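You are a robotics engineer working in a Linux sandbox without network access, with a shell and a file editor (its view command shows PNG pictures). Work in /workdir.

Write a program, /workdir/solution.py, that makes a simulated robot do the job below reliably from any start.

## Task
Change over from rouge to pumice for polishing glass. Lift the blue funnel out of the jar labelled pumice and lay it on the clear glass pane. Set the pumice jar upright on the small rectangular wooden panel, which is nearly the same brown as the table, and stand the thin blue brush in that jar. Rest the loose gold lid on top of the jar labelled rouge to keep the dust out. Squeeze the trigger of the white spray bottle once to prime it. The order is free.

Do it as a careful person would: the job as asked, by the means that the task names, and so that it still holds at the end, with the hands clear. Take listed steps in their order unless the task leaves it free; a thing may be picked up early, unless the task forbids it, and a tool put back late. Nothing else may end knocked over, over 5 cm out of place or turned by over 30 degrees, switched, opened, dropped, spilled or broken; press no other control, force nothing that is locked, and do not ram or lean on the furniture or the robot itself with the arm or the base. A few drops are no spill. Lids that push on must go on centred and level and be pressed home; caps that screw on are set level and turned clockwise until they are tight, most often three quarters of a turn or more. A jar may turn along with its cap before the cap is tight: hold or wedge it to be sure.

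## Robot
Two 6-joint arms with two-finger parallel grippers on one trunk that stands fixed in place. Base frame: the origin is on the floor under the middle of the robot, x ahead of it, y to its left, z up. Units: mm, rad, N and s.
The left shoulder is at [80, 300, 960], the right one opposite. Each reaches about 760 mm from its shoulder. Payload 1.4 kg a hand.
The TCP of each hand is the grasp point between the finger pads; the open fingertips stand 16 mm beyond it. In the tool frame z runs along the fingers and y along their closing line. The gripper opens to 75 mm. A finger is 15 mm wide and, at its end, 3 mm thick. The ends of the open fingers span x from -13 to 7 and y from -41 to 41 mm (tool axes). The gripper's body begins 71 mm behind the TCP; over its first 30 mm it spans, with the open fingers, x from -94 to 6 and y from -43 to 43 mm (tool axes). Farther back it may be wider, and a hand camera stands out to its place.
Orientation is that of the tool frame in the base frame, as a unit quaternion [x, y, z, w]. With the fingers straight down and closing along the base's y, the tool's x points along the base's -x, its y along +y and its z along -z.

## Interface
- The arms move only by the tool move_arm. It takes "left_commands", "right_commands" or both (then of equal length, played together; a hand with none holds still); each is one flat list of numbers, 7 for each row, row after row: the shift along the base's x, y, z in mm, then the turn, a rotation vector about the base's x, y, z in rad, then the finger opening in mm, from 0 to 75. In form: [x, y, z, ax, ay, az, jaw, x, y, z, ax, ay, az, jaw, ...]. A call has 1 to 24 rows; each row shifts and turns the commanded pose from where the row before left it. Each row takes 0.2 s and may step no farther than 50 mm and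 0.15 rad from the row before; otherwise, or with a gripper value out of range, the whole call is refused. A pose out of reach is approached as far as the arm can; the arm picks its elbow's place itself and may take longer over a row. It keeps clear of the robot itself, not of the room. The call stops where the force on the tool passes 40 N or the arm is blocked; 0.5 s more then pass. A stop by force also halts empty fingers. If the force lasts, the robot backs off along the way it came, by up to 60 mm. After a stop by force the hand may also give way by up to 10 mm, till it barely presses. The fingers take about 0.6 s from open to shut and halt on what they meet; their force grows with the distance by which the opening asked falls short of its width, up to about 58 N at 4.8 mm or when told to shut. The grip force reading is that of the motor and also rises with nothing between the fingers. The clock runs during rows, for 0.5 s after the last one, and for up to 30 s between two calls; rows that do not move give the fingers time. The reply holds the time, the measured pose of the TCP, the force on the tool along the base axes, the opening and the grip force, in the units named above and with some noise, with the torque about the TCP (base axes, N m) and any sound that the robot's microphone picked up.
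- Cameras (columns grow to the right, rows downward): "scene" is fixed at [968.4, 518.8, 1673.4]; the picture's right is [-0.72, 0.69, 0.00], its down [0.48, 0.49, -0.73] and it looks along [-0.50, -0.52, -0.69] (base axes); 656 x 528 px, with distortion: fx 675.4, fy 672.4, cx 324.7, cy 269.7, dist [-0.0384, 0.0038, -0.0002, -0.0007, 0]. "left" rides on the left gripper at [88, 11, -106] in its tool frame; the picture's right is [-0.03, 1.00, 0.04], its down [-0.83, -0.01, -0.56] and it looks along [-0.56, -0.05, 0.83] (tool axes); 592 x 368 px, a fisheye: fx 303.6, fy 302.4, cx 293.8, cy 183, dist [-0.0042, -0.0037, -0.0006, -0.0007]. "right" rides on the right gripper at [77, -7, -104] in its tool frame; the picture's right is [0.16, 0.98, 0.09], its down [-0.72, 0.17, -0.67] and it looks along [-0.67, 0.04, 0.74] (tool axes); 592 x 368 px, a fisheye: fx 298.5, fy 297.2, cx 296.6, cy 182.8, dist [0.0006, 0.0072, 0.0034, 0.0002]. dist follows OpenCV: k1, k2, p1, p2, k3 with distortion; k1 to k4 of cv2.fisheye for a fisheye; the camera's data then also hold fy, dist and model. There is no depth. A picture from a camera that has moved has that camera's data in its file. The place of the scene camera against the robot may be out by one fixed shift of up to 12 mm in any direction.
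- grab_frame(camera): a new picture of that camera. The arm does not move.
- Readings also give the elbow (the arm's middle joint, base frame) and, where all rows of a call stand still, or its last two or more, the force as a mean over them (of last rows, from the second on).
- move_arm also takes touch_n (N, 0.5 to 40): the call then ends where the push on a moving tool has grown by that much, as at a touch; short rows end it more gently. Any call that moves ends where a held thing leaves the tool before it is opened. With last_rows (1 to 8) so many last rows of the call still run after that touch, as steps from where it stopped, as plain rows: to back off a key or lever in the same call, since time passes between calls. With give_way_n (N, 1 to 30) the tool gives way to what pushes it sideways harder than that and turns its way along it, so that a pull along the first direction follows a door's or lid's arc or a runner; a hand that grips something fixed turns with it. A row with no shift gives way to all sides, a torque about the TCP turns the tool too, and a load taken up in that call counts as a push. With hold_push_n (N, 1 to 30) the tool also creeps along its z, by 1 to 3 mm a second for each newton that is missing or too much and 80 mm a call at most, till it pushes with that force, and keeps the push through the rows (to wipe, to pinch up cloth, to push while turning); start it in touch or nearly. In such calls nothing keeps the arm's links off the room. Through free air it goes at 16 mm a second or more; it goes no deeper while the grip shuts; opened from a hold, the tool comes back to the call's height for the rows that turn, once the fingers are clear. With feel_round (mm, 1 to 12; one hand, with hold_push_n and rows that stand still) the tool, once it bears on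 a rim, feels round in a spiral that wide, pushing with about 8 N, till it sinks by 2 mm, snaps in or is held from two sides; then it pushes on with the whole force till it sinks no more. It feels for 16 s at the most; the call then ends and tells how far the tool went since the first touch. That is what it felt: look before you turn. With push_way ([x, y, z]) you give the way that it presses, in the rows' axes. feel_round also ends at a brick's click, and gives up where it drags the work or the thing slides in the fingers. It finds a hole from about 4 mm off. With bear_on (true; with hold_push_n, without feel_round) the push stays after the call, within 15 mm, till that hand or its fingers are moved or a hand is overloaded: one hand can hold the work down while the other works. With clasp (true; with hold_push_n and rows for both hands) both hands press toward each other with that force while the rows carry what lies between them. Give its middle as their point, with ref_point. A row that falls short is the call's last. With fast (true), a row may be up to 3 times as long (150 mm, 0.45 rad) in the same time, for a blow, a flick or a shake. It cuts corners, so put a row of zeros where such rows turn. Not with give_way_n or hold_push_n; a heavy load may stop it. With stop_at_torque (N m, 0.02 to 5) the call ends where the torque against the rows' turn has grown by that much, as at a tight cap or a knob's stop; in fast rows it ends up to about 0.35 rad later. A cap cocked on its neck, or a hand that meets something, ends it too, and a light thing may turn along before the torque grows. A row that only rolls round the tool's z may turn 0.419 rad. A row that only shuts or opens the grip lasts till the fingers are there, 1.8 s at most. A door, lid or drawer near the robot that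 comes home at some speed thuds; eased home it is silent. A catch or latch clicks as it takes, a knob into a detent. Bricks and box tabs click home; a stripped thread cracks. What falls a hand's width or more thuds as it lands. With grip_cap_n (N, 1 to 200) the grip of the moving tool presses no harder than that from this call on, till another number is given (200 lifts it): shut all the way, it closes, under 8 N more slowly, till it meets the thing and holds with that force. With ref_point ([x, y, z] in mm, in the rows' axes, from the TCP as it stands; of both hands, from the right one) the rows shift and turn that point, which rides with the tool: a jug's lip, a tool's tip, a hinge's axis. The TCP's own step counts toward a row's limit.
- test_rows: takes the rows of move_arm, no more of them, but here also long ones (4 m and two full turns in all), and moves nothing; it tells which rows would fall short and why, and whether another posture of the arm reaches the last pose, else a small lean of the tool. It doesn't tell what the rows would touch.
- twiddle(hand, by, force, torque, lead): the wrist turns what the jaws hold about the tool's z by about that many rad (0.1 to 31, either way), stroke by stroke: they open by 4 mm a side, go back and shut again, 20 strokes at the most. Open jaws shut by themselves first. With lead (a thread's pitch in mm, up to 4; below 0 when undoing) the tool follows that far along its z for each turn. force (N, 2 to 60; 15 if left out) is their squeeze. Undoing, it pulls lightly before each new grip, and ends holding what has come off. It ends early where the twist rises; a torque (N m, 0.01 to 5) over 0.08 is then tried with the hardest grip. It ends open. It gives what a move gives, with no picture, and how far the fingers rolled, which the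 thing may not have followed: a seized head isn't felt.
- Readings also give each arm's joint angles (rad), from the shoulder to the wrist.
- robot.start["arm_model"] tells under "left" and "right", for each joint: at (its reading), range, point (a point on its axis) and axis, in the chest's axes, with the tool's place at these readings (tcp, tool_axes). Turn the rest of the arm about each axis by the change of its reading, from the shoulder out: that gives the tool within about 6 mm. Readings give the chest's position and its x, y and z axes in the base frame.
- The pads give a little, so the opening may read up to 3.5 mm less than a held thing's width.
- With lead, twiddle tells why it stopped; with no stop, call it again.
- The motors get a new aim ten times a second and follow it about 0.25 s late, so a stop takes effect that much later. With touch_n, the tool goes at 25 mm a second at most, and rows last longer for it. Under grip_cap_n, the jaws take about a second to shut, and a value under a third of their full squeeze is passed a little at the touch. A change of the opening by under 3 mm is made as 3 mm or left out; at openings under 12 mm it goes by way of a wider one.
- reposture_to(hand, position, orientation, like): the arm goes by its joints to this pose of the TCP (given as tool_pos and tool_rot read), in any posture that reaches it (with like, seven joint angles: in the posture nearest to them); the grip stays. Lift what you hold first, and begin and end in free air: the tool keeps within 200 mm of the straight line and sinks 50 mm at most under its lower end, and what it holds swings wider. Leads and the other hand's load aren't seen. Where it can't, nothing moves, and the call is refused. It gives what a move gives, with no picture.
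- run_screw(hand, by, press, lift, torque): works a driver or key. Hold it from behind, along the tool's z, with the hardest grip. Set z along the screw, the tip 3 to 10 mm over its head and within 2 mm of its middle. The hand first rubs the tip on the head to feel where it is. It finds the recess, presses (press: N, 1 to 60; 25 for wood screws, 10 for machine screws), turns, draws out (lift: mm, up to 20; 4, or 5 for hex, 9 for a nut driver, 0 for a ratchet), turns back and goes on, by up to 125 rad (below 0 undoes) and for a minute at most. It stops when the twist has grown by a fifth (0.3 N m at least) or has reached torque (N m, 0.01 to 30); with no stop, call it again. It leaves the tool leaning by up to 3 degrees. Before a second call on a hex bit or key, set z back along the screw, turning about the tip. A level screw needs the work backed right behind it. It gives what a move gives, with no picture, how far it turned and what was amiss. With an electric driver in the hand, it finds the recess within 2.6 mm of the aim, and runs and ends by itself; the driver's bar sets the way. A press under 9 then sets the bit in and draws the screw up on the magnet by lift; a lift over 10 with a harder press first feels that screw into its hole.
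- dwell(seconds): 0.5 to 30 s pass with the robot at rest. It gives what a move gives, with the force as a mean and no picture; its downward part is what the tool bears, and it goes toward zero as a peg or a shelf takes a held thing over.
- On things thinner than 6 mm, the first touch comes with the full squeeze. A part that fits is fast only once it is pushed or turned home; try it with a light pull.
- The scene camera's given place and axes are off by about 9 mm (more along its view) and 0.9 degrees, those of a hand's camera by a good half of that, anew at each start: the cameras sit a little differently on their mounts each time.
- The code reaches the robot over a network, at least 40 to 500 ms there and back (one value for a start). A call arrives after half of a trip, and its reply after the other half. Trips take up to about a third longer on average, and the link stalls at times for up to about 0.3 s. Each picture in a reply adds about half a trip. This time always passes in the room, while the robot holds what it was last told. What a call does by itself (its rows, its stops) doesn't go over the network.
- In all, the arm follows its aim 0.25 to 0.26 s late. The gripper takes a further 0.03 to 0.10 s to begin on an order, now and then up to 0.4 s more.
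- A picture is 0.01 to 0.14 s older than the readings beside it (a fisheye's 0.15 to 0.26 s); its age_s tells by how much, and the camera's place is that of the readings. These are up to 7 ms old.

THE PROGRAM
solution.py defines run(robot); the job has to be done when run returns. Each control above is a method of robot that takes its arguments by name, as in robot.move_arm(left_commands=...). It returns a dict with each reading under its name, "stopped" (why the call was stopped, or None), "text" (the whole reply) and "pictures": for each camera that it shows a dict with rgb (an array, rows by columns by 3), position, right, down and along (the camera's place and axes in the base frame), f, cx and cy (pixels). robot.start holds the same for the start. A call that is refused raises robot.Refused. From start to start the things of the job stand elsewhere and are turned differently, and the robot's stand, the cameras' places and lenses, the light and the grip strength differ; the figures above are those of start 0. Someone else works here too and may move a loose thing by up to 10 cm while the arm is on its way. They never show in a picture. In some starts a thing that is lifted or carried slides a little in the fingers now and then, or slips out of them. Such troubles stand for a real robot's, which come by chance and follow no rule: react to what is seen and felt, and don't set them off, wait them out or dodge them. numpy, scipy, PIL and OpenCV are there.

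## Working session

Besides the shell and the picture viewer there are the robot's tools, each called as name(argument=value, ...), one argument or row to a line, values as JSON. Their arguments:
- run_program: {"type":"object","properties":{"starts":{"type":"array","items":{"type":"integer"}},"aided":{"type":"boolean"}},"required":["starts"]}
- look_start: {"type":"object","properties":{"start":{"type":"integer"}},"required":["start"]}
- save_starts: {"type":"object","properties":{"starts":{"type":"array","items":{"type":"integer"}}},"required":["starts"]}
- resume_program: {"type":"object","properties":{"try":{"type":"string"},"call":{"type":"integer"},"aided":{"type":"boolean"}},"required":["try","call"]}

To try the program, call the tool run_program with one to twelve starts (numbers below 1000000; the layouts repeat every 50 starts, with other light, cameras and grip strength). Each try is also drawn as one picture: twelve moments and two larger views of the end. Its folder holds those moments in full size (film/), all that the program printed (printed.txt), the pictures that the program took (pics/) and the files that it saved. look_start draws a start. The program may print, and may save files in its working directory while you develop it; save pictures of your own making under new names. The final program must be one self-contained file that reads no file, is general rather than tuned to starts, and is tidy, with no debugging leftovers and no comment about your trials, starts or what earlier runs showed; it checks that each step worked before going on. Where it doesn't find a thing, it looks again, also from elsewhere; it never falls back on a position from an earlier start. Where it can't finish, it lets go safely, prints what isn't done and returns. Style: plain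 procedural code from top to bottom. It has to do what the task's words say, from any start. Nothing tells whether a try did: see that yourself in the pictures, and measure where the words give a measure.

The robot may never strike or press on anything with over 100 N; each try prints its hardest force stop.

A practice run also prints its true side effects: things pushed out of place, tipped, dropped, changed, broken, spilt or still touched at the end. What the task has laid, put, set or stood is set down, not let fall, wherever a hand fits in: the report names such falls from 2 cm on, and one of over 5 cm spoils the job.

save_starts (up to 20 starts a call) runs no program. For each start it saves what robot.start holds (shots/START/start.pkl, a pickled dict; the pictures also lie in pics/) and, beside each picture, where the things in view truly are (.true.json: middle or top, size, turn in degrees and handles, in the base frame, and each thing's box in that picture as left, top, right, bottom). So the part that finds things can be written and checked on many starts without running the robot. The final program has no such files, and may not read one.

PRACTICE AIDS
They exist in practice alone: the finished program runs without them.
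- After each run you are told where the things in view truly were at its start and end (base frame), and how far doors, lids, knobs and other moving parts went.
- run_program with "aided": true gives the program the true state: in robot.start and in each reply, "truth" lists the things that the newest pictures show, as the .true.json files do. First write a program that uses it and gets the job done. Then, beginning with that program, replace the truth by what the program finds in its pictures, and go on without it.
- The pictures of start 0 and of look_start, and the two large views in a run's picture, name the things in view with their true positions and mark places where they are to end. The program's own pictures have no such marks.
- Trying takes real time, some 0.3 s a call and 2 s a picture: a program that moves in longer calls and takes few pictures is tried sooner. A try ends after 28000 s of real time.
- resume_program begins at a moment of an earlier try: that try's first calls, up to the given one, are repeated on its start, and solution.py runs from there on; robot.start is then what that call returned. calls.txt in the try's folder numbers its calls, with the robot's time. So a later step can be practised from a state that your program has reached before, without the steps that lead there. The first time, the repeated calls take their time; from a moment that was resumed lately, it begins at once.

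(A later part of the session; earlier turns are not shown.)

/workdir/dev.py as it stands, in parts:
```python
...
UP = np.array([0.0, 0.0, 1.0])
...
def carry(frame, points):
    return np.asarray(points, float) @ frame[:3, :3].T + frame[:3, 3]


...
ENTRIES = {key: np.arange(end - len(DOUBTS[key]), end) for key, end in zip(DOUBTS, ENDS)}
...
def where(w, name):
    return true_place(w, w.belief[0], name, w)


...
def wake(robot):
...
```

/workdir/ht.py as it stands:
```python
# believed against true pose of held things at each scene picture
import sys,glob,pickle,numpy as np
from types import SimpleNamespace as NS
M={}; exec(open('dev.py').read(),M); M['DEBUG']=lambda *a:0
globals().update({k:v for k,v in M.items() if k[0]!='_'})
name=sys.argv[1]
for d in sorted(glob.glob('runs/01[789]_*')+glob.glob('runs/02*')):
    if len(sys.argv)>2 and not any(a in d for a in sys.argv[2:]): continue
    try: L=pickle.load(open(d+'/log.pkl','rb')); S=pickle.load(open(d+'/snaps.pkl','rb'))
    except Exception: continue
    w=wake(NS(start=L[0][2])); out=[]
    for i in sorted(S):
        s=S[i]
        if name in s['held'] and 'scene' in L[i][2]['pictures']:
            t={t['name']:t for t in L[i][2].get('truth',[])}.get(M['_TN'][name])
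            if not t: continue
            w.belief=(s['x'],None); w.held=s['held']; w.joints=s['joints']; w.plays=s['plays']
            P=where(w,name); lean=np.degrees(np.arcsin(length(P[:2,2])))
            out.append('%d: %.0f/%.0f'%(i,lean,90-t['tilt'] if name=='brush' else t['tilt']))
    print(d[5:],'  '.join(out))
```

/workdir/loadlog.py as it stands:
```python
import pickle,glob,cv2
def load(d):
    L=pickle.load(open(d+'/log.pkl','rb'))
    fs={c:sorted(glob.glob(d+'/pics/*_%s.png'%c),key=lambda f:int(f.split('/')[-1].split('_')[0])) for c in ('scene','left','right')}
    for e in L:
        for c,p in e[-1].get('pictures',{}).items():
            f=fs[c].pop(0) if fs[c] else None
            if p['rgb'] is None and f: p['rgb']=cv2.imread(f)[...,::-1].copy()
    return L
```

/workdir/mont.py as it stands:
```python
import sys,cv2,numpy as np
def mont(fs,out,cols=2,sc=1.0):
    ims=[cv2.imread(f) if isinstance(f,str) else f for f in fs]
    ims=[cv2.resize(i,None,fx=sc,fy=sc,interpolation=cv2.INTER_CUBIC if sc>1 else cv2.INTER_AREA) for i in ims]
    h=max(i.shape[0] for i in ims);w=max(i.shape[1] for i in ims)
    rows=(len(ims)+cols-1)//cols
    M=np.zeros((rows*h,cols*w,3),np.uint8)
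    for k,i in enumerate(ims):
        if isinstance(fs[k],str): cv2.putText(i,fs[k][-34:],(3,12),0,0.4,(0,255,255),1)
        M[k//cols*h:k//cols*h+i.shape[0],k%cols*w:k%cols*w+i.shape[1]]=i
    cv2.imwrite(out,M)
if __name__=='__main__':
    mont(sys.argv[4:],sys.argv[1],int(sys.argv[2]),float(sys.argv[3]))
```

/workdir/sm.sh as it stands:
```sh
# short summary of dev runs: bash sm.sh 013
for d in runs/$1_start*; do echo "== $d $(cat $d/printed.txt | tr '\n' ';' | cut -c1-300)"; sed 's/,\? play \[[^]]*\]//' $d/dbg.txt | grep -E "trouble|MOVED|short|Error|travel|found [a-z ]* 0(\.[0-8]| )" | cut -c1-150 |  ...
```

run_program(
  starts=[101,129,104,108,109,111,114,116],
  aided=true,
)

```text
start 101: the program ran to its end; ended at 359 s after 209 calls; force stops 0; side effects: none; picture: runs/023_start101/film.png
truly, at the start (base frame, mm): spray bottle trigger middle [547.0, -173.0, 1102.0], turned to -0.0 degrees (shut 0.0, open 20.0); funnel middle [544.0, 49.0, 966.0], turned -96.0 degrees; spare glass pane middle [698.0, 145.0, 880.0], turned -9.0 degrees; jar of pumice middle [545.0, 59.0, 916.0], turned -96.0 degrees; spare floor panel middle [521.0, 193.0, 882.0], turned -81.0 degrees; art brush middle [420.0, 175.0, 882.0], turned -104.0 degrees; lid middle [402.0, -210.0, 885.0], turned -78.0 degrees; jar of rouge middle [463.0, -90.0, 916.0], turned -126.0 degrees; spares drawer middle [599.0, 466.0, 738.0], slid to 0.0 (shut 0.0, open 330.0); open tin of wax middle [528.0, 625.0, 887.0], turned -96.0 degrees; spray bottle middle [566.0, -205.0, 1012.0], turned -59.0 degrees; rubber stamp middle [616.0, -311.0, 916.0], turned -117.0 degrees
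truly, at the end (base frame, mm): spray bottle trigger middle [546.0, -174.0, 1102.0], turned to -0.0 degrees (shut 0.0, open 20.0); funnel middle [702.0, 133.0, 945.0], turned -84.0 degrees; spare glass pane middle [698.0, 145.0, 880.0], turned -9.0 degrees; jar of pumice middle [527.0, 192.0, 926.0], turned -83.0 degrees; spare floor panel middle [521.0, 193.0, 882.0], turned -81.0 degrees; art brush middle [551.0, 185.0, 993.0], turned 169.0 degrees; lid middle [460.0, -91.0, 954.0], turned -66.0 degrees; jar of rouge middle [460.0, -91.0, 916.0], turned -126.0 degrees; spray bottle middle [566.0, -205.0, 1012.0], turned -59.0 degrees; open tin of wax middle [528.0, 625.0, 887.0], turned -96.0 degrees; rubber stamp middle [616.0, -311.0, 916.0], turned -117.0 degrees
truly, parts that move: spray bottle trigger turns from 0 (shut) to 20 (open) degrees: -0 at the start, -0 to 20 on the way, -0 at the end; spares drawer slides from 0 (shut) to 330 (open) mm: 0 at the start, 0 to 0 on the way, 0 at the end; cloth drawer slides from 0 (shut) to 330 (open) mm: 0 at the start, 0 to 0 on the way, 0 at the end; model lamp switch turns from 0 (shut) to 48 (open) degrees: 48 at the start, 48 to 48 on the way, 48 at the end; zero button slides from 0 (shut) to 4 (open) mm: -0 at the start, -0 to -0 on the way, -0 at the end; speed dial turns from 0 (shut) to 90 (open) degrees: 0 at the start, 0 to 0 on the way, 0 at the end; stop button slides from 0 (shut) to 4 (open) mm: -0 at the start, -0 to -0 on the way, -0 at the end; start button slides from 0 (shut) to 4 (open) mm: -0 at the start, -0 to -0 on the way, -0 at the end

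start 129: the program ran to its end; ended at 378 s after 201 calls; force stops 0; side effects: none; picture: runs/023_start129/film.png
truly, at the start (base frame, mm): spray bottle trigger middle [579.0, -147.0, 1101.0], turned to -0.0 degrees (shut 0.0, open 20.0); funnel middle [562.0, 30.0, 965.0], turned -92.0 degrees; spare glass pane middle [708.0, 71.0, 879.0], turned 24.0 degrees; jar of pumice middle [563.0, 40.0, 915.0], turned -92.0 degrees; spare floor panel middle [654.0, 268.0, 881.0], turned 22.0 degrees; art brush middle [510.0, 220.0, 881.0], turned -118.0 degrees; lid middle [419.0, -229.0, 884.0], turned -89.0 degrees; jar of rouge middle [497.0, -92.0, 915.0], turned -176.0 degrees; spray bottle middle [556.0, -175.0, 1011.0], turned -129.0 degrees; spares drawer middle [587.0, 449.0, 737.0], slid to 0.0 (shut 0.0, open 330.0); cloth drawer middle [565.0, -90.0, 737.0], slid to 0.0 (shut 0.0, open 330.0); open tin of wax middle [505.0, 603.0, 886.0], turned -92.0 degrees; rubber stamp middle [688.0, -326.0, 915.0], turned -72.0 degrees; index card middle [732.0, -427.0, 877.0], turned -92.0 degrees
truly, at the end (base frame, mm): spray bottle trigger middle [576.0, -145.0, 1101.0], turned to -0.0 degrees (shut 0.0, open 20.0); funnel middle [710.0, 60.0, 944.0], turned -85.0 degrees; spare glass pane middle [708.0, 71.0, 879.0], turned 24.0 degrees; jar of pumice middle [656.0, 269.0, 925.0], turned -68.0 degrees; spare floor panel middle [654.0, 268.0, 881.0], turned 22.0 degrees; art brush middle [681.0, 265.0, 992.0], turned 169.0 degrees; lid middle [494.0, -93.0, 953.0], turned -75.0 degrees; jar of rouge middle [494.0, -93.0, 915.0], turned -176.0 degrees; open tin of wax middle [505.0, 603.0, 886.0], turned -92.0 degrees; spray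 bottle middle [555.0, -175.0, 1011.0], turned -125.0 degrees
truly, parts that move: spray bottle trigger turns from 0 (shut) to 20 (open) degrees: -0 at the start, -0 to 20 on the way, -0 at the end; spares drawer slides from 0 (shut) to 330 (open) mm: 0 at the start, 0 to 0 on the way, 0 at the end; cloth drawer slides from 0 (shut) to 330 (open) mm: 0 at the start, 0 to 0 on the way, 0 at the end; model lamp switch turns from 0 (shut) to 48 (open) degrees: 48 at the start, 48 to 48 on the way, 48 at the end; zero button slides from 0 (shut) to 4 (open) mm: -0 at the start, -0 to -0 on the way, -0 at the end; speed dial turns from 0 (shut) to 90 (open) degrees: 0 at the start, 0 to 0 on the way, 0 at the end; stop button slides from 0 (shut) to 4 (open) mm: -0 at the start, -0 to -0 on the way, -0 at the end; start button slides from 0 (shut) to 4 (open) mm: -0 at the start, -0 to -0 on the way, -0 at the end

start 104: the program ran to its end; ended at 298 s after 211 calls; force stops 0; side effects: none; picture: runs/023_start104/film.png
truly, at the start (base frame, mm): spray bottle trigger middle [636.0, -224.0, 1114.0], turned to -0.0 degrees (shut 0.0, open 20.0); funnel middle [598.0, 61.0, 977.0], turned -92.0 degrees; spare glass pane middle [794.0, 70.0, 891.0], turned -148.0 degrees; jar of pumice middle [599.0, 71.0, 928.0], turned -92.0 degrees; spare floor panel middle [719.0, 251.0, 894.0], turned 103.0 degrees; art brush middle [503.0, 171.0, 894.0], turned 3.0 degrees; lid middle [457.0, -206.0, 896.0], turned -129.0 degrees; jar of rouge middle [461.0, -91.0, 928.0], turned -116.0 degrees; spray bottle middle [608.0, -247.0, 1024.0], turned -141.0 degrees; rubber stamp middle [633.0, -342.0, 928.0], turned -59.0 degrees; spares drawer middle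 [624.0, 480.0, 750.0], slid to 0.0 (shut 0.0, open 330.0); cloth drawer middle [601.0, -59.0, 750.0], slid to 0.0 (shut 0.0, open 330.0); open tin of wax middle [543.0, 634.0, 899.0], turned -92.0 degrees
truly, at the end (base frame, mm): spray bottle trigger middle [634.0, -222.0, 1114.0], turned to -0.0 degrees (shut 0.0, open 20.0); funnel middle [787.0, 65.0, 956.0], turned -83.0 degrees; spare glass pane middle [794.0, 70.0, 891.0], turned -148.0 degrees; jar of pumice middle [719.0, 252.0, 938.0], turned -76.0 degrees; spare floor panel middle [719.0, 251.0, 894.0], turned 103.0 degrees; art brush middle [745.0, 251.0, 1005.0], turned -2.0 degrees; lid middle [459.0, -93.0, 966.0], turned -115.0 degrees; jar of rouge middle [459.0, -93.0, 928.0], turned -116.0 degrees; spray bottle middle [607.0, -246.0, 1024.0], turned -138.0 degrees; open tin of wax middle [543.0, 634.0, 899.0], turned -92.0 degrees; rubber stamp middle [633.0, -342.0, 928.0], turned -59.0 degrees
truly, parts that move: spray bottle trigger turns from 0 (shut) to 20 (open) degrees: -0 at the start, -0 to 20 on the way, -0 at the end; spares drawer slides from 0 (shut) to 330 (open) mm: 0 at the start, 0 to 0 on the way, 0 at the end; cloth drawer slides from 0 (shut) to 330 (open) mm: 0 at the start, 0 to 0 on the way, 0 at the end; model lamp switch turns from 0 (shut) to 48 (open) degrees: 48 at the start, 48 to 48 on the way, 48 at the end; zero button slides from 0 (shut) to 4 (open) mm: -0 at the start, -0 to -0 on the way, -0 at the end; stop button slides from 0 (shut) to 4 (open) mm: -0 at the start, -0 to -0 on the way, -0 at the end; speed dial turns from 0 (shut) to 90 (open) degrees: 0 at the start, 0 to 0 on the way, 0 at the end; start button slides from 0 (shut) to 4 (open) mm: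 -0 at the start, -0 to -0 on the way, -0 at the end

start 108: the program ran to its end; ended at 359 s after 203 calls; force stops 0; side effects: none; picture: runs/023_start108/film.png
truly, at the start (base frame, mm): spray bottle trigger middle [534.0, -210.0, 1097.0], turned to -0.0 degrees (shut 0.0, open 20.0); funnel middle [548.0, 57.0, 960.0], turned -93.0 degrees; spare glass pane middle [755.0, 66.0, 874.0], turned 56.0 degrees; jar of pumice middle [548.0, 67.0, 911.0], turned -93.0 degrees; spare floor panel middle [623.0, 357.0, 877.0], turned -51.0 degrees; art brush middle [410.0, 255.0, 876.0], turned -84.0 degrees; lid middle [416.0, -213.0, 879.0], turned -61.0 degrees; jar of rouge middle [457.0, -110.0, 911.0], turned -27.0 degrees; spray bottle middle [528.0, -246.0, 1006.0], turned -101.0 degrees; rubber stamp middle [615.0, -356.0, 911.0], turned -84.0 degrees; spares drawer middle [579.0, 476.0, 733.0], slid to 0.0 (shut 0.0, open 330.0); cloth drawer middle [549.0, -63.0, 733.0], slid to 0.0 (shut 0.0, open 330.0); open tin of wax middle [499.0, 631.0, 882.0], turned -93.0 degrees; sponge middle [679.0, -165.0, 888.0]; index card middle [711.0, -403.0, 873.0], turned -93.0 degrees
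truly, at the end (base frame, mm): spray bottle trigger middle [534.0, -210.0, 1097.0], turned to -0.0 degrees (shut 0.0, open 20.0); funnel middle [758.0, 56.0, 939.0], turned -85.0 degrees; spare glass pane middle [755.0, 66.0, 874.0], turned 56.0 degrees; jar of pumice middle [625.0, 358.0, 921.0], turned -62.0 degrees; spare floor panel middle [623.0, 357.0, 877.0], turned -51.0 degrees; art brush middle [650.0, 360.0, 988.0], turned -171.0 degrees; lid middle [455.0, -111.0, 949.0], turned -50.0 degrees; jar of rouge middle [455.0, -111.0, 911.0], turned -26.0 degrees; spray bottle middle [528.0, -246.0, 1006.0], turned -100.0 degrees; open tin of wax middle [499.0, 631.0, 882.0], turned -93.0 degrees; rubber stamp middle [615.0, -356.0, 911.0], turned -84.0 degrees
truly, parts that move: spray bottle trigger turns from 0 (shut) to 20 (open) degrees: -0 at the start, -0 to 20 on the way, -0 at the end; spares drawer slides from 0 (shut) to 330 (open) mm: 0 at the start, 0 to 0 on the way, 0 at the end; cloth drawer slides from 0 (shut) to 330 (open) mm: 0 at the start, 0 to 0 on the way, 0 at the end; model lamp switch turns from 0 (shut) to 48 (open) degrees: 48 at the start, 48 to 48 on the way, 48 at the end; zero button slides from 0 (shut) to 4 (open) mm: -0 at the start, -0 to -0 on the way, -0 at the end; speed dial turns from 0 (shut) to 90 (open) degrees: 0 at the start, 0 to 0 on the way, 0 at the end; stop button slides from 0 (shut) to 4 (open) mm: -0 at the start, -0 to -0 on the way, -0 at the end; start button slides from 0 (shut) to 4 (open) mm: -0 at the start, -0 to -0 on the way, -0 at the end

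start 109: the program ran to its end; ended at 384 s after 320 calls; force stops 0; side effects: none; picture: runs/023_start109/film.png
truly, at the start (base frame, mm): spray bottle trigger middle [515.0, -196.0, 1105.0], turned to -0.0 degrees (shut 0.0, open 20.0); funnel middle [541.0, 29.0, 968.0], turned -93.0 degrees; spare glass pane middle [726.0, 51.0, 882.0], turned -43.0 degrees; jar of pumice middle [542.0, 39.0, 919.0], turned -93.0 degrees; spare floor panel middle [610.0, 229.0, 885.0], turned -58.0 degrees; art brush middle [432.0, 172.0, 885.0], turned 83.0 degrees; lid middle [414.0, -228.0, 887.0], turned -58.0 degrees; jar of rouge middle [438.0, -148.0, 919.0], turned 18.0 degrees; spray bottle middle [498.0, -228.0, 1015.0], turned -118.0 degrees; rubber stamp middle [563.0, -382.0, 919.0], turned -99.0 degrees; spares drawer middle [570.0, 448.0, 741.0], slid to 0.0 (shut 0.0, open 330.0); cloth drawer middle [543.0, -91.0, 741.0], slid to 0.0 (shut 0.0, open 330.0); open tin of wax middle [490.0, 602.0, 890.0], turned -93.0 degrees; sponge middle [681.0, -208.0, 896.0]; index card middle [706.0, -430.0, 881.0], turned -93.0 degrees; brass title plate middle [695.0, 512.0, 882.0], turned -96.0 degrees
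truly, at the end (base frame, mm): spray bottle trigger middle [511.0, -194.0, 1105.0], turned to -0.0 degrees (shut 0.0, open 20.0); funnel middle [728.0, 42.0, 947.0], turned -85.0 degrees; spare glass pane middle [726.0, 51.0, 882.0], turned -43.0 degrees; jar of pumice middle [616.0, 229.0, 929.0], turned -63.0 degrees; spare floor panel middle [610.0, 229.0, 885.0], turned -58.0 degrees; art brush middle [641.0, 227.0, 996.0], turned 177.0 degrees; lid middle [440.0, -149.0, 957.0], turned -49.0 degrees; jar of rouge middle [440.0, -149.0, 919.0], turned 17.0 degrees; spray bottle middle [496.0, -228.0, 1015.0], turned -114.0 degrees; open tin of wax middle [490.0, 602.0, 890.0], turned -93.0 degrees; rubber stamp middle [563.0, -382.0, 919.0], turned -99.0 degrees
truly, parts that move: spray bottle trigger turns from 0 (shut) to 20 (open) degrees: -0 at the start, -0 to 20 on the way, -0 at the end; spares drawer slides from 0 (shut) to 330 (open) mm: 0 at the start, 0 to 0 on the way, 0 at the end; cloth drawer slides from 0 (shut) to 330 (open) mm: 0 at the start, 0 to 0 on the way, 0 at the end; model lamp switch turns from 0 (shut) to 48 (open) degrees: 48 at the start, 48 to 48 on the way, 48 at the end; zero button slides from 0 (shut) to 4 (open) mm: -0 at the start, -0 to -0 on the way, -0 at the end; speed dial turns from 0 (shut) to 90 (open) degrees: 0 at the start, 0 to 0 on the way, 0 at the end; stop button slides from 0 (shut) to 4 (open) mm: -0 at the start, -0 to -0 on the way, -0 at the end; start button slides from 0 (shut) to 4 (open) mm: -0 at the start, -0 to -0 on the way, -0 at the end
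the rouge jar is gone

start 111: the program ran to its end; ended at 305 s after 191 calls; force stops 0; side effects: none; picture: runs/023_start111/film.png
truly, at the start (base frame, mm): spray bottle trigger middle [603.0, -211.0, 1098.0], turned to -0.0 degrees (shut 0.0, open 20.0); funnel middle [553.0, 56.0, 962.0], turned -84.0 degrees; spare glass pane middle [733.0, 71.0, 876.0], turned -77.0 degrees; jar of pumice middle [552.0, 66.0, 912.0], turned -84.0 degrees; spare floor panel middle [589.0, 226.0, 878.0], turned -46.0 degrees; art brush middle [420.0, 198.0, 878.0], turned -92.0 degrees; lid middle [463.0, -214.0, 881.0], turned -117.0 degrees; jar of rouge middle [450.0, -70.0, 912.0], turned 142.0 degrees; spares drawer middle [514.0, 474.0, 734.0], slid to 0.0 (shut 0.0, open 330.0); spray bottle middle [603.0, -248.0, 1008.0], turned -91.0 degrees; open tin of wax middle [410.0, 614.0, 883.0], turned -84.0 degrees; rubber stamp middle [666.0, -339.0, 912.0], turned -46.0 degrees; cloth drawer middle [574.0, -62.0, 734.0], slid to 0.0 (shut 0.0, open 330.0); brass title plate middle [627.0, 558.0, 876.0], turned -87.0 degrees; paint brush middle [708.0, 426.0, 881.0], turned -117.0 degrees
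truly, at the end (base frame, mm): spray bottle trigger middle [602.0, -211.0, 1098.0], turned to -0.0 degrees (shut 0.0, open 20.0); funnel middle [737.0, 62.0, 941.0], turned -77.0 degrees; spare glass pane middle [733.0, 71.0, 876.0], turned -77.0 degrees; jar of pumice middle [593.0, 225.0, 922.0], turned -67.0 degrees; spare floor panel middle [589.0, 226.0, 878.0], turned -46.0 degrees; art brush middle [618.0, 221.0, 989.0], turned 173.0 degrees; lid middle [452.0, -69.0, 950.0], turned -98.0 degrees; jar of rouge middle [452.0, -69.0, 912.0], turned 142.0 degrees; open tin of wax middle [410.0, 614.0, 883.0], turned -84.0 degrees; spray bottle middle [602.0, -248.0, 1008.0], turned -90.0 degrees
truly, parts that move: spray bottle trigger turns from 0 (shut) to 20 (open) degrees: -0 at the start, -0 to 20 on the way, -0 at the end; spares drawer slides from 0 (shut) to 330 (open) mm: 0 at the start, 0 to 0 on the way, 0 at the end; cloth drawer slides from 0 (shut) to 330 (open) mm: 0 at the start, 0 to 0 on the way, 0 at the end; stop button slides from 0 (shut) to 4 (open) mm: -0 at the start, -0 to -0 on the way, -0 at the end; start button slides from 0 (shut) to 4 (open) mm: -0 at the start, -0 to -0 on the way, -0 at the end; speed dial turns from 0 (shut) to 90 (open) degrees: 0 at the start, 0 to 0 on the way, 0 at the end; mains switch turns from 0 (shut) to 48 (open) degrees: 48 at the start, 48 to 48 on the way, 48 at the end; zero button slides from 0 (shut) to 4 (open) mm: -0 at the start, -0 to -0 on the way, -0 at the end

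start 114: the program ran to its end; ended at 303 s after 200 calls; force stops 0; side effects: none; picture: runs/023_start114/film.png
truly, at the start (base frame, mm): spray bottle trigger middle [595.0, -104.0, 1104.0], turned to -0.0 degrees (shut 0.0, open 20.0); funnel middle [544.0, 103.0, 967.0], turned -88.0 degrees; spare glass pane middle [773.0, 151.0, 881.0], turned 109.0 degrees; jar of pumice middle [543.0, 113.0, 918.0], turned -88.0 degrees; spare floor panel middle [584.0, 289.0, 884.0], turned -130.0 degrees; art brush middle [459.0, 375.0, 884.0], turned -89.0 degrees; lid middle [449.0, -177.0, 886.0], turned -120.0 degrees; jar of rouge middle [456.0, -71.0, 918.0], turned -146.0 degrees; rubber stamp middle [617.0, -275.0, 918.0], turned -36.0 degrees; spares drawer middle [533.0, 522.0, 740.0], slid to 0.0 (shut 0.0, open 330.0); spray bottle middle [609.0, -138.0, 1014.0], turned -68.0 degrees; open tin of wax middle [439.0, 668.0, 889.0], turned -88.0 degrees; cloth drawer middle [557.0, -17.0, 740.0], slid to 0.0 (shut 0.0, open 330.0); index card middle [751.0, -339.0, 880.0], turned -88.0 degrees
truly, at the end (base frame, mm): spray bottle trigger middle [594.0, -103.0, 1104.0], turned to -0.0 degrees (shut 0.0, open 20.0); funnel middle [777.0, 141.0, 946.0], turned -79.0 degrees; spare glass pane middle [773.0, 151.0, 881.0], turned 109.0 degrees; jar of pumice middle [589.0, 289.0, 928.0], turned -67.0 degrees; spare floor panel middle [584.0, 289.0, 884.0], turned -130.0 degrees; art brush middle [613.0, 284.0, 995.0], turned 171.0 degrees; lid middle [454.0, -71.0, 956.0], turned -108.0 degrees; jar of rouge middle [454.0, -71.0, 918.0], turned -146.0 degrees; open tin of wax middle [439.0, 668.0, 889.0], turned -88.0 degrees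; rubber stamp middle [617.0, -275.0, 918.0], turned -36.0 degrees
truly, parts that move: spray bottle trigger turns from 0 (shut) to 20 (open) degrees: -0 at the start, -0 to 20 on the way, -0 at the end; spares drawer slides from 0 (shut) to 330 (open) mm: 0 at the start, 0 to 0 on the way, 0 at the end; cloth drawer slides from 0 (shut) to 330 (open) mm: 0 at the start, 0 to 0 on the way, 0 at the end; model lamp switch turns from 0 (shut) to 48 (open) degrees: 48 at the start, 48 to 48 on the way, 48 at the end; zero button slides from 0 (shut) to 4 (open) mm: -0 at the start, -0 to -0 on the way, -0 at the end; stop button slides from 0 (shut) to 4 (open) mm: -0 at the start, -0 to -0 on the way, -0 at the end; speed dial turns from 0 (shut) to 90 (open) degrees: 0 at the start, 0 to 0 on the way, 0 at the end; start button slides from 0 (shut) to 4 (open) mm: -0 at the start, -0 to -0 on the way, -0 at the end

start 116: the program ran to its end; ended at 320 s after 204 calls; force stops 0; side effects: none; picture: runs/023_start116/film.png
truly, at the start (base frame, mm): spray bottle trigger middle [610.0, -209.0, 1114.0], turned to -0.0 degrees (shut 0.0, open 20.0); funnel middle [585.0, 8.0, 977.0], turned -87.0 degrees; spare glass pane middle [783.0, 95.0, 891.0], turned 139.0 degrees; jar of pumice middle [585.0, 18.0, 928.0], turned -87.0 degrees; spare floor panel middle [584.0, 273.0, 894.0], turned -72.0 degrees; art brush middle [448.0, 288.0, 893.0], turned -72.0 degrees; lid middle [486.0, -255.0, 896.0], turned -94.0 degrees; jar of rouge middle [462.0, -54.0, 928.0], turned -86.0 degrees; open tin of wax middle [479.0, 573.0, 899.0], turned -87.0 degrees; spares drawer middle [573.0, 428.0, 750.0], slid to 0.0 (shut 0.0, open 330.0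); spray bottle middle [638.0, -234.0, 1023.0], turned -42.0 degrees; rubber stamp middle [660.0, -391.0, 928.0], turned -104.0 degrees; cloth drawer middle [599.0, -112.0, 750.0], slid to 0.0 (shut 0.0, open 330.0); brass title plate middle [692.0, 503.0, 891.0], turned -90.0 degrees
truly, at the end (base frame, mm): spray bottle trigger middle [608.0, -206.0, 1114.0], turned to -0.0 degrees (shut 0.0, open 20.0); funnel middle [788.0, 84.0, 956.0], turned -76.0 degrees; spare glass pane middle [783.0, 95.0, 891.0], turned 139.0 degrees; jar of pumice middle [588.0, 274.0, 938.0], turned -62.0 degrees; spare floor panel middle [584.0, 273.0, 894.0], turned -72.0 degrees; art brush middle [613.0, 274.0, 1004.0], turned -177.0 degrees; lid middle [459.0, -55.0, 966.0], turned -68.0 degrees; jar of rouge middle [459.0, -55.0, 928.0], turned -86.0 degrees; open tin of wax middle [479.0, 573.0, 899.0], turned -87.0 degrees; spray bottle middle [634.0, -231.0, 1023.0], turned -43.0 degrees
truly, parts that move: spray bottle trigger turns from 0 (shut) to 20 (open) degrees: -0 at the start, -0 to 20 on the way, -0 at the end; spares drawer slides from 0 (shut) to 330 (open) mm: 0 at the start, 0 to 0 on the way, 0 at the end; cloth drawer slides from 0 (shut) to 330 (open) mm: 0 at the start, 0 to 0 on the way, 0 at the end; stop button slides from 0 (shut) to 4 (open) mm: -0 at the start, -0 to -0 on the way, -0 at the end; start button slides from 0 (shut) to 4 (open) mm: -0 at the start, -0 to -0 on the way, -0 at the end; speed dial turns from 0 (shut) to 90 (open) degrees: 0 at the start, 0 to 0 on the way, 0 at the end; mains switch turns from 0 (shut) to 48 (open) degrees: 48 at the start, 48 to 48 on the way, 48 at the end; zero button slides from 0 (shut) to 4 (open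) mm: -0 at the start, -0 to -0 on the way, -0 at the end
```

```bash
cd /workdir; bash sm.sh 023; grep -h dipped runs/023*/dbg.txt; python3 ht.py brush 023; awk '/line up lid/{f=1} /seated lid/{f=0} f' runs/023_start109/dbg.txt | sed 's/,\? play \[[^]]*\]//' | cut -c1-150 | head -70
```

```text
== runs/023_start101 
      saw BRUSH 0.01 [551.3 188.7 115.3] MOVED 0.41
lid 0.35; bottle 51.20; funnel 0.71; pumice 0.40; brush -0.54; cpu 128.91; ease 10
== runs/023_start104 
lid 1.15; bottle 51.30; funnel 1.53; pumice -0.17; brush -0.67; cpu 127.17; ease 10
== runs/023_start108 
      saw BRUSH 0.06 [651.3 359.9 114.9] MOVED 0.47
lid 0.29; bottle 51.00; funnel -1.77; pumice 0.08; brush 1.61; cpu 131.05; ease 13
== runs/023_start109 the rouge jar is gone;
117 trouble the rouge jar is gone
      saw FUNNEL 0.09 [534.1 39.8 24.6] MOVED 0.21
      saw PUMICE JAR -0.16 [516.1 -17.6 -0.03] MOVED 0.23
      saw PUMICE JAR -0.00 [515.2 -27.3 -0.03] MOVED 0.26
      saw BRUSH 0.11 [637.9 224.8 114.9] MOVED 0.50
lid 1.66; bottle 52.50; funnel 2.57; pumice -0.50; brush 1.10; cpu 147.85; ease 69
== runs/023_start111 
      saw BRUSH 0.12 [614.0 221.3 114.5] MOVED 0.47
lid 0.20; bottle 50.40; funnel -0.75; pumice -1.05; brush 2.09; cpu 126.11; ease 10
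== runs/023_start114 
      saw BRUSH 0.12 [613.8 285.5 113.7] MOVED 0.53
lid 0.26; bottle 51.20; funnel -0.81; pumice 0.85; brush 0.11; cpu 127.33; ease 11
== runs/023_start116 
      saw BRUSH 0.08 [612.6 277.9 114.9] MOVED 0.43
lid 1.47; bottle 48.80; funnel -3.08; pumice -1.25; brush 0.31; cpu 129.15; ease 9
== runs/023_start129 
lid -0.47; bottle 51.80; funnel 0.87; pumice -0.77; brush 0.90; cpu 127.77; ease 10
198 dipped [-13.3 3.7 4.9]
200 dipped [-13.4 1.8 4.3]
191 dipped [-10.2 -1.2 5.9]
309 dipped [-8.5 0.91 5.7]
180 dipped [-11.9 2.4 6.8]
188 dipped [-11.8 0.51 4.7]
193 dipped [-11.2 0.38 4.6]
190 dipped [-11.4 1.4 5.4]
023_start101 180: 13/10  188: 12/9  198: 11/9
023_start104 187: 11/12  191: 12/13  200: 11/13
023_start108 175: 12/11  180: 11/10  191: 10/9
023_start109 291: 12/11  297: 12/10  309: 10/8
023_start111 169: 12/10  180: 11/9
023_start114 172: 13/10  177: 11/9  188: 11/9
023_start116 179: 11/7  183: 12/8  193: 10/7
023_start129 175: 10/9  190: 10/8
 33 line up lid [22.9 79.7 53.9 0.00 0.00 0.18]
      saw LID 0.33 [6.4 -0.16 16.7], ROUGE JAR 0.40 [434.3 -148.6 -0.05]
 35 line up lid [1.4 1.5 -10.7 -0.01 0.02 0.00]
 37 ease [1.3 0.42 -33.8] tilt 0.3 true [1, 0, -33] 1 sw 0.0
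 39 ease [0.62 0.25 -32.1] tilt 0.2 true [0, 0, -31] 1 sw 0.0
 41 ease [-1.8 -0.72 -31.8] tilt 0.5 true [-2, -1, -31] 1 sw 0.0
 43 ease [-1.2 -0.58 -27.6] tilt 0.2 true [-2, -1, -27] 1 sw 0.0
 45 ease [-0.27 -0.11 -25.2] tilt 0.1 true [-1, -1, -24] 1 sw 0.0
 47 ease [-0.09 -0.03 -21.9] tilt 0.1 true [-1, 0, -21] 1 sw 0.0
 49 ease [-0.77 -0.42 -20.7] tilt 0.1 true [-1, -1, -20] 1 sw 0.0
 51 ease [0.01 0.08 -17.5] tilt 0.2 true [-1, 0, -16] 1 sw 0.0
 53 ease [-0.37 -0.18 -15.9] tilt 0.3 true [-1, 0, -15] 1 sw 0.0
 55 ease [0.71 0.43 -12.6] tilt 0.3 true [0, 0, -11] 1 sw 0.0
 57 ease [-0.13 0.20 -12.6] tilt 0.5 true [-1, 0, -11] 1 sw 0.0
 59 ease [-0.49 -0.17 -9.9] tilt 0.6 true [-1, 0, -9] 1 sw 0.0
 61 ease [-0.89 -0.25 -9.4] tilt 0.6 true [-1, -1, -8] 1 sw 0.0
 63 ease [1.1 0.25 -10.7] tilt 2.1 true [-2, -1, -8] 2 sw 0.0
 65 ease [1.6 0.36 -10.7] tilt 1.1 true [-1, -1, -7] 4 sw 0.0
 67 ease [2.4 0.75 -10.3] tilt 1.4 true [-2, -1, -6] 8 sw 0.0
 69 ease [2.2 0.58 -10.4] tilt 2.2 true [-3, -1, -6] 8 sw 0.0
 71 ease [1.9 0.35 -10.4] tilt 3.1 true [-2, -1, -6] 9 sw 0.2
 73 ease [1.0 0.21 -9.9] tilt 3.8 true [-2, -1, -5] 11 sw 0.4
 75 ease [0.93 -0.08 -9.7] tilt 4.2 true [-2, -1, -5] 12 sw 0.6
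 77 ease [0.88 -0.36 -9.7] tilt 5.3 true [-3, -1, -4] 14 sw 0.8
 79 ease [-0.61 -0.85 -9.5] tilt 5.6 true [-3, -1, -3] 14 sw 1.0
 81 ease [-3.9 -2.0 -8.4] tilt 7.6 true [-4, -2, -4] 15 sw 1.0
 83 ease [-5.4 -2.2 -7.5] tilt 9.1 true [-4, -2, -4] 15 sw 1.2
 85 ease [-5.3 -2.2 -7.6] tilt 8.0 true [-3, -2, -3] 15 sw 1.4
 87 ease [-4.5 -2.0 -7.7] tilt 6.8 true [-3, -2, -3] 14 sw 1.6
 89 ease [-1.4 -1.1 -7.6] tilt 7.0 true [-2, -1, -4] 14 sw 1.8
 91 ease [-0.06 -0.56 -7.3] tilt 6.8 true [-2, -1, -4] 13 sw 2.0
 93 ease [-0.24 -0.59 -7.2] tilt 6.6 true [-2, -1, -4] 13 sw 2.2
 95 ease [-0.26 -0.46 -7.2] tilt 6.6 true [-2, -1, -4] 13 sw 2.4
 97 ease [-0.34 -0.56 -7.1] tilt 6.3 true [-2, -1, -4] 13 sw 2.6
 99 ease [-0.26 -0.55 -7.1] tilt 6.4 true [-2, -1, -4] 13 sw 2.8
101 ease [1.3 0.48 -7.1] tilt 6.6 true [-2, 0, -4] 13 sw 3.0
103 ease [1.2 0.53 -7.1] tilt 6.4 true [-2, 0, -4] 13 sw 3.2
105 ease [1.8 0.68 -7.1] tilt 6.4 true [-2, 0, -4] 13 sw 3.4
107 ease [2.4 0.79 -7.1] tilt 6.4 true [-2, 0, -4] 13 sw 3.6
109 ease [4.4 1.6 -7.4] tilt 6.9 true [-2, 0, -4] 13 sw 3.8
111 ease [3.7 1.9 -8.0] tilt 7.3 true [-3, 0, -3] 13 sw 4.0
113 ease [2.4 1.5 -8.0] tilt 7.6 true [-4, -1, -3] 13 sw 4.2
115 ease [2.5 1.4 -8.2] tilt 7.9 true [-5, 0, -2] 13 sw 4.4
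      saw rouge jar -0.15, LID 0.21 [12.0 0.90 7.9]
117 trouble the rouge jar is gone
120 line up lid [8.0 2.2 -1.9 0.09 -0.23 -0.00]
      saw LID 0.25 [12.0 0.91 8.3], ROUGE JAR 0.25 [435.5 -149.2 -0.13]
122 line up lid [1.6 -0.96 -15.6 0.01 0.01 -0.00]
124 ease [1.7 -0.04 -29.5] tilt 0.3 true [-7, -2, -28] 1 sw 0.0
126 ease [0.40 0.08 -28.6] tilt 0.5 true [-9, -2, -27] 1 sw 0.0
128 ease [0.10 0.06 -24.1] tilt 4.1 true [-9, -3, -24] 1 sw 0.0
130 ease [0.26 0.60 -21.5] tilt 3.9 true [-9, -2, -21] 1 sw 0.0
132 ease [0.77 1.2 -18.7] tilt 5.9 true [-10, -2, -19] 1 sw 0.0
134 ease [0.09 0.96 -17.2] tilt 5.2 true [-11, -3, -17] 1 sw 0.0
136 ease [-0.45 0.58 -14.6] tilt 4.8 true [-11, -3, -14] 1 sw 0.0
138 ease [-0.29 0.19 -13.5] tilt 4.2 true [-11, -3, -13] 1 sw 0.0
140 ease [-0.59 -0.02 -10.5] tilt 3.4 true [-11, -3, -10] 1 sw 0.0
142 ease [-0.93 -0.21 -9.0] tilt 3.1 true [-11, -3, -8] 1 sw 0.0
144 ease [-3.5 -1.4 -8.8] tilt 2.9 true [-12, -3, -8] 0 sw 0.0
146 ease [-5.6 -2.2 -9.2] tilt 0.8 true [-14, -4, -9] 1 sw 0.0
148 ease [-3.9 -1.8 -9.5] tilt 0.2 true [-13, -4, -9] 2 sw 0.0
150 ease [-2.7 -1.3 -9.8] tilt 1.1 true [-11, -3, -9] 2 sw 0.2
152 ease [-1.8 -0.72 -10.4] tilt 3.1 true [-9, -2, -9] 2 sw 0.4
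154 ease [-1.6 -0.69 -10.7] tilt 3.6 true [-8, -2, -9] 2 sw 0.6
156 ease [-4.0 -1.6 -10.6] tilt 4.0 true [-8, -2, -9] 2 sw 0.6
158 ease [-3.9 -1.6 -10.7] tilt 3.6 true [-7, -2, -9] 3 sw 0.8
160 ease [-3.4 -1.7 -10.8] tilt 3.8 true [-5, -1, -9] 3 sw 1.0
162 ease [-1.9 -1.4 -10.4] tilt 3.3 true [-3, 0, -9] 3 sw 1.2
164 ease [0.66 -0.22 -9.3] tilt 4.0 true [1, 2, -8] 2 sw 1.4
166 ease [0.50 -0.53 -9.4] tilt 4.4 true [1, 2, -8] 2 sw 1.6
```

```bash
cd /workdir && awk '/line up lid/{f=1} /grip bottle/{f=0} f' runs/023_start109/dbg.txt | sed 's/,\? play \[[^]]*\]//' | cut -c1-150 | tail -n +71; cat > lb.py <<'E'
# belief against truth for lid and rouge jar at some calls
from off import *
d=sys.argv[1]; L=pickle.load(open(d+'/log.pkl','rb')); S=pickle.load(open(d+'/snaps.pkl','rb')); w=wake(NS(start=L[0][2]))
for i in map(int,sys.argv[2].split(',')):
    s=S[i]; w.belief=(s['x'],None); w.held=s['held']; w.joints=s['joints']; w.plays=s['plays']; x=s['x']
    t={t['name']:t for t in L[i][2].get('truth',[])}; h=list(L[i][2]['pictures'])[0]
    print(i,'lid',carry(where(w,'lid'),7*UP).round(1),t['lid']['centre'],t['lid']['tilt'],'sz %.3f'%x[ENTRIES['lid'][6]],'| jar',carry(where(w,'rouge jar'),38.5*UP).round(1),t['jar of rouge']['centre'],t['jar of rouge']['tilt'],'sz %.3f'%x[ENTRIES['rouge jar'][6]],'| cam',x[ENTRIES[h][:3]].round(1),'gap',s['gaps'].get(h))
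E
python3 lb.py runs/023_start109 35,47,59,63,67,77,91,115,122,124,132,142,164; python3 ov.py runs/023_start109 47,61,69,91,124,142 2.0 crop
```

```text
168 ease [0.53 -0.41 -9.4] tilt 4.6 true [1, 2, -8] 2 sw 1.8
170 ease [0.90 -0.22 -9.2] tilt 4.2 true [1, 2, -8] 2 sw 2.0
172 ease [1.4 -0.07 -9.3] tilt 4.6 true [1, 2, -8] 2 sw 2.2
174 ease [2.0 0.20 -9.3] tilt 4.7 true [1, 2, -8] 2 sw 2.4
176 ease [2.6 0.36 -9.1] tilt 4.3 true [1, 2, -8] 2 sw 2.6
178 ease [2.2 0.12 -9.0] tilt 4.9 true [1, 1, -7] 3 sw 2.8
180 ease [4.1 0.89 -4.5] tilt 4.0 true [1, 1, -2] 1 sw 3.0
184 lower [4.5 2.0 2.0 1.4 1.7]
184 seated lid 1.66
      saw LID 0.44 [434.9 -150.9 70.4]
189 in place lid [-1.1 -0.21 1.7] 0.03
35 lid [ 433.  -150.   995.7] [437.0, -149.0, 997.0] 0 sz -0.001 | jar [ 434.3 -148.6  917.4] [438.0, -148.0, 919.0] 0 sz -0.001 | cam [1.3 1.8 4.8] gap 46.6
47 lid [ 434.7 -148.7  976.3] [439.0, -148.0, 978.0] 1 sz -0.001 | jar [ 433.8 -149.   916.9] [438.0, -148.0, 919.0] 0 sz 0.000 | cam [1.4 1.8 4.7] gap 46.6
59 lid [ 435.1 -148.9  964. ] [439.0, -148.0, 966.0] 1 sz -0.001 | jar [ 433.8 -149.3  916.6] [438.0, -148.0, 919.0] 0 sz 0.001 | cam [1.4 1.9 4.7] gap 46.6
63 lid [ 433.4 -149.4  964.7] [440.0, -147.0, 965.0] 2 sz -0.001 | jar [ 433.9 -149.3  916.5] [438.0, -148.0, 919.0] 0 sz 0.001 | cam [1.4 1.9 4.7] gap 46.6
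67 lid [ 432.9 -149.7  964.3] [441.0, -147.0, 963.0] 8 sz -0.001 | jar [ 434.3 -149.2  916.5] [439.0, -148.0, 919.0] 0 sz 0.001 | cam [1.4 1.9 4.7] gap 46.6
77 lid [ 433.8 -149.1  963.6] [443.0, -146.0, 961.0] 14 sz -0.001 | jar [ 435.3 -148.8  916.4] [440.0, -147.0, 919.0] 1 sz 0.001 | cam [1.4 1.9 4.7] gap 46.6
91 lid [ 434.8 -148.3  961.1] [441.0, -146.0, 961.0] 13 sz -0.002 | jar [ 435.8 -148.1  916.4] [439.0, -147.0, 919.0] 0 sz 0.002 | cam [1.4 1.9 4.7] gap 46.6
115 lid [ 436.8 -148.2  961.9] [448.0, -145.0, 961.0] 13 sz -0.002 | jar [ 434.8 -148.3  916.2] [443.0, -145.0, 921.0] 6 sz 0.002 | cam [1.4 1.9 4.7] gap 46.6
122 lid [ 434.  -148.3  999.2] [446.0, -145.0, 1000.0] 1 sz -0.002 | jar [ 435.6 -149.   916.1] [440.0, -148.0, 919.0] 0 sz 0.002 | cam [1.4 1.9 4.8] gap 46.6
124 lid [ 435.  -148.9  983.1] [447.0, -146.0, 985.0] 1 sz -0.002 | jar [ 436.  -149.1  916.1] [440.0, -148.0, 919.0] 0 sz 0.002 | cam [1.4 2.  4.8] gap 46.6
132 lid [ 437.2 -150.1  972.1] [450.0, -146.0, 976.0] 1 sz -0.002 | jar [ 436.5 -149.3  916. ] [440.0, -148.0, 919.0] 0 sz 0.002 | cam [1.4 2.  4.8] gap 46.6
142 lid [ 438.8 -148.8  962.4] [451.0, -145.0, 965.0] 1 sz -0.002 | jar [ 436.7 -149.3  915.9] [440.0, -148.0, 919.0] 0 sz 0.003 | cam [1.4 2.  4.8] gap 46.6
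164 lid [ 433.  -150.9  962.5] [439.0, -150.0, 965.0] 2 sz -0.002 | jar [ 436.3 -149.8  915.8] [440.0, -148.0, 919.0] 0 sz 0.003 | cam [1.4 1.9 4.8] gap 46.6
```

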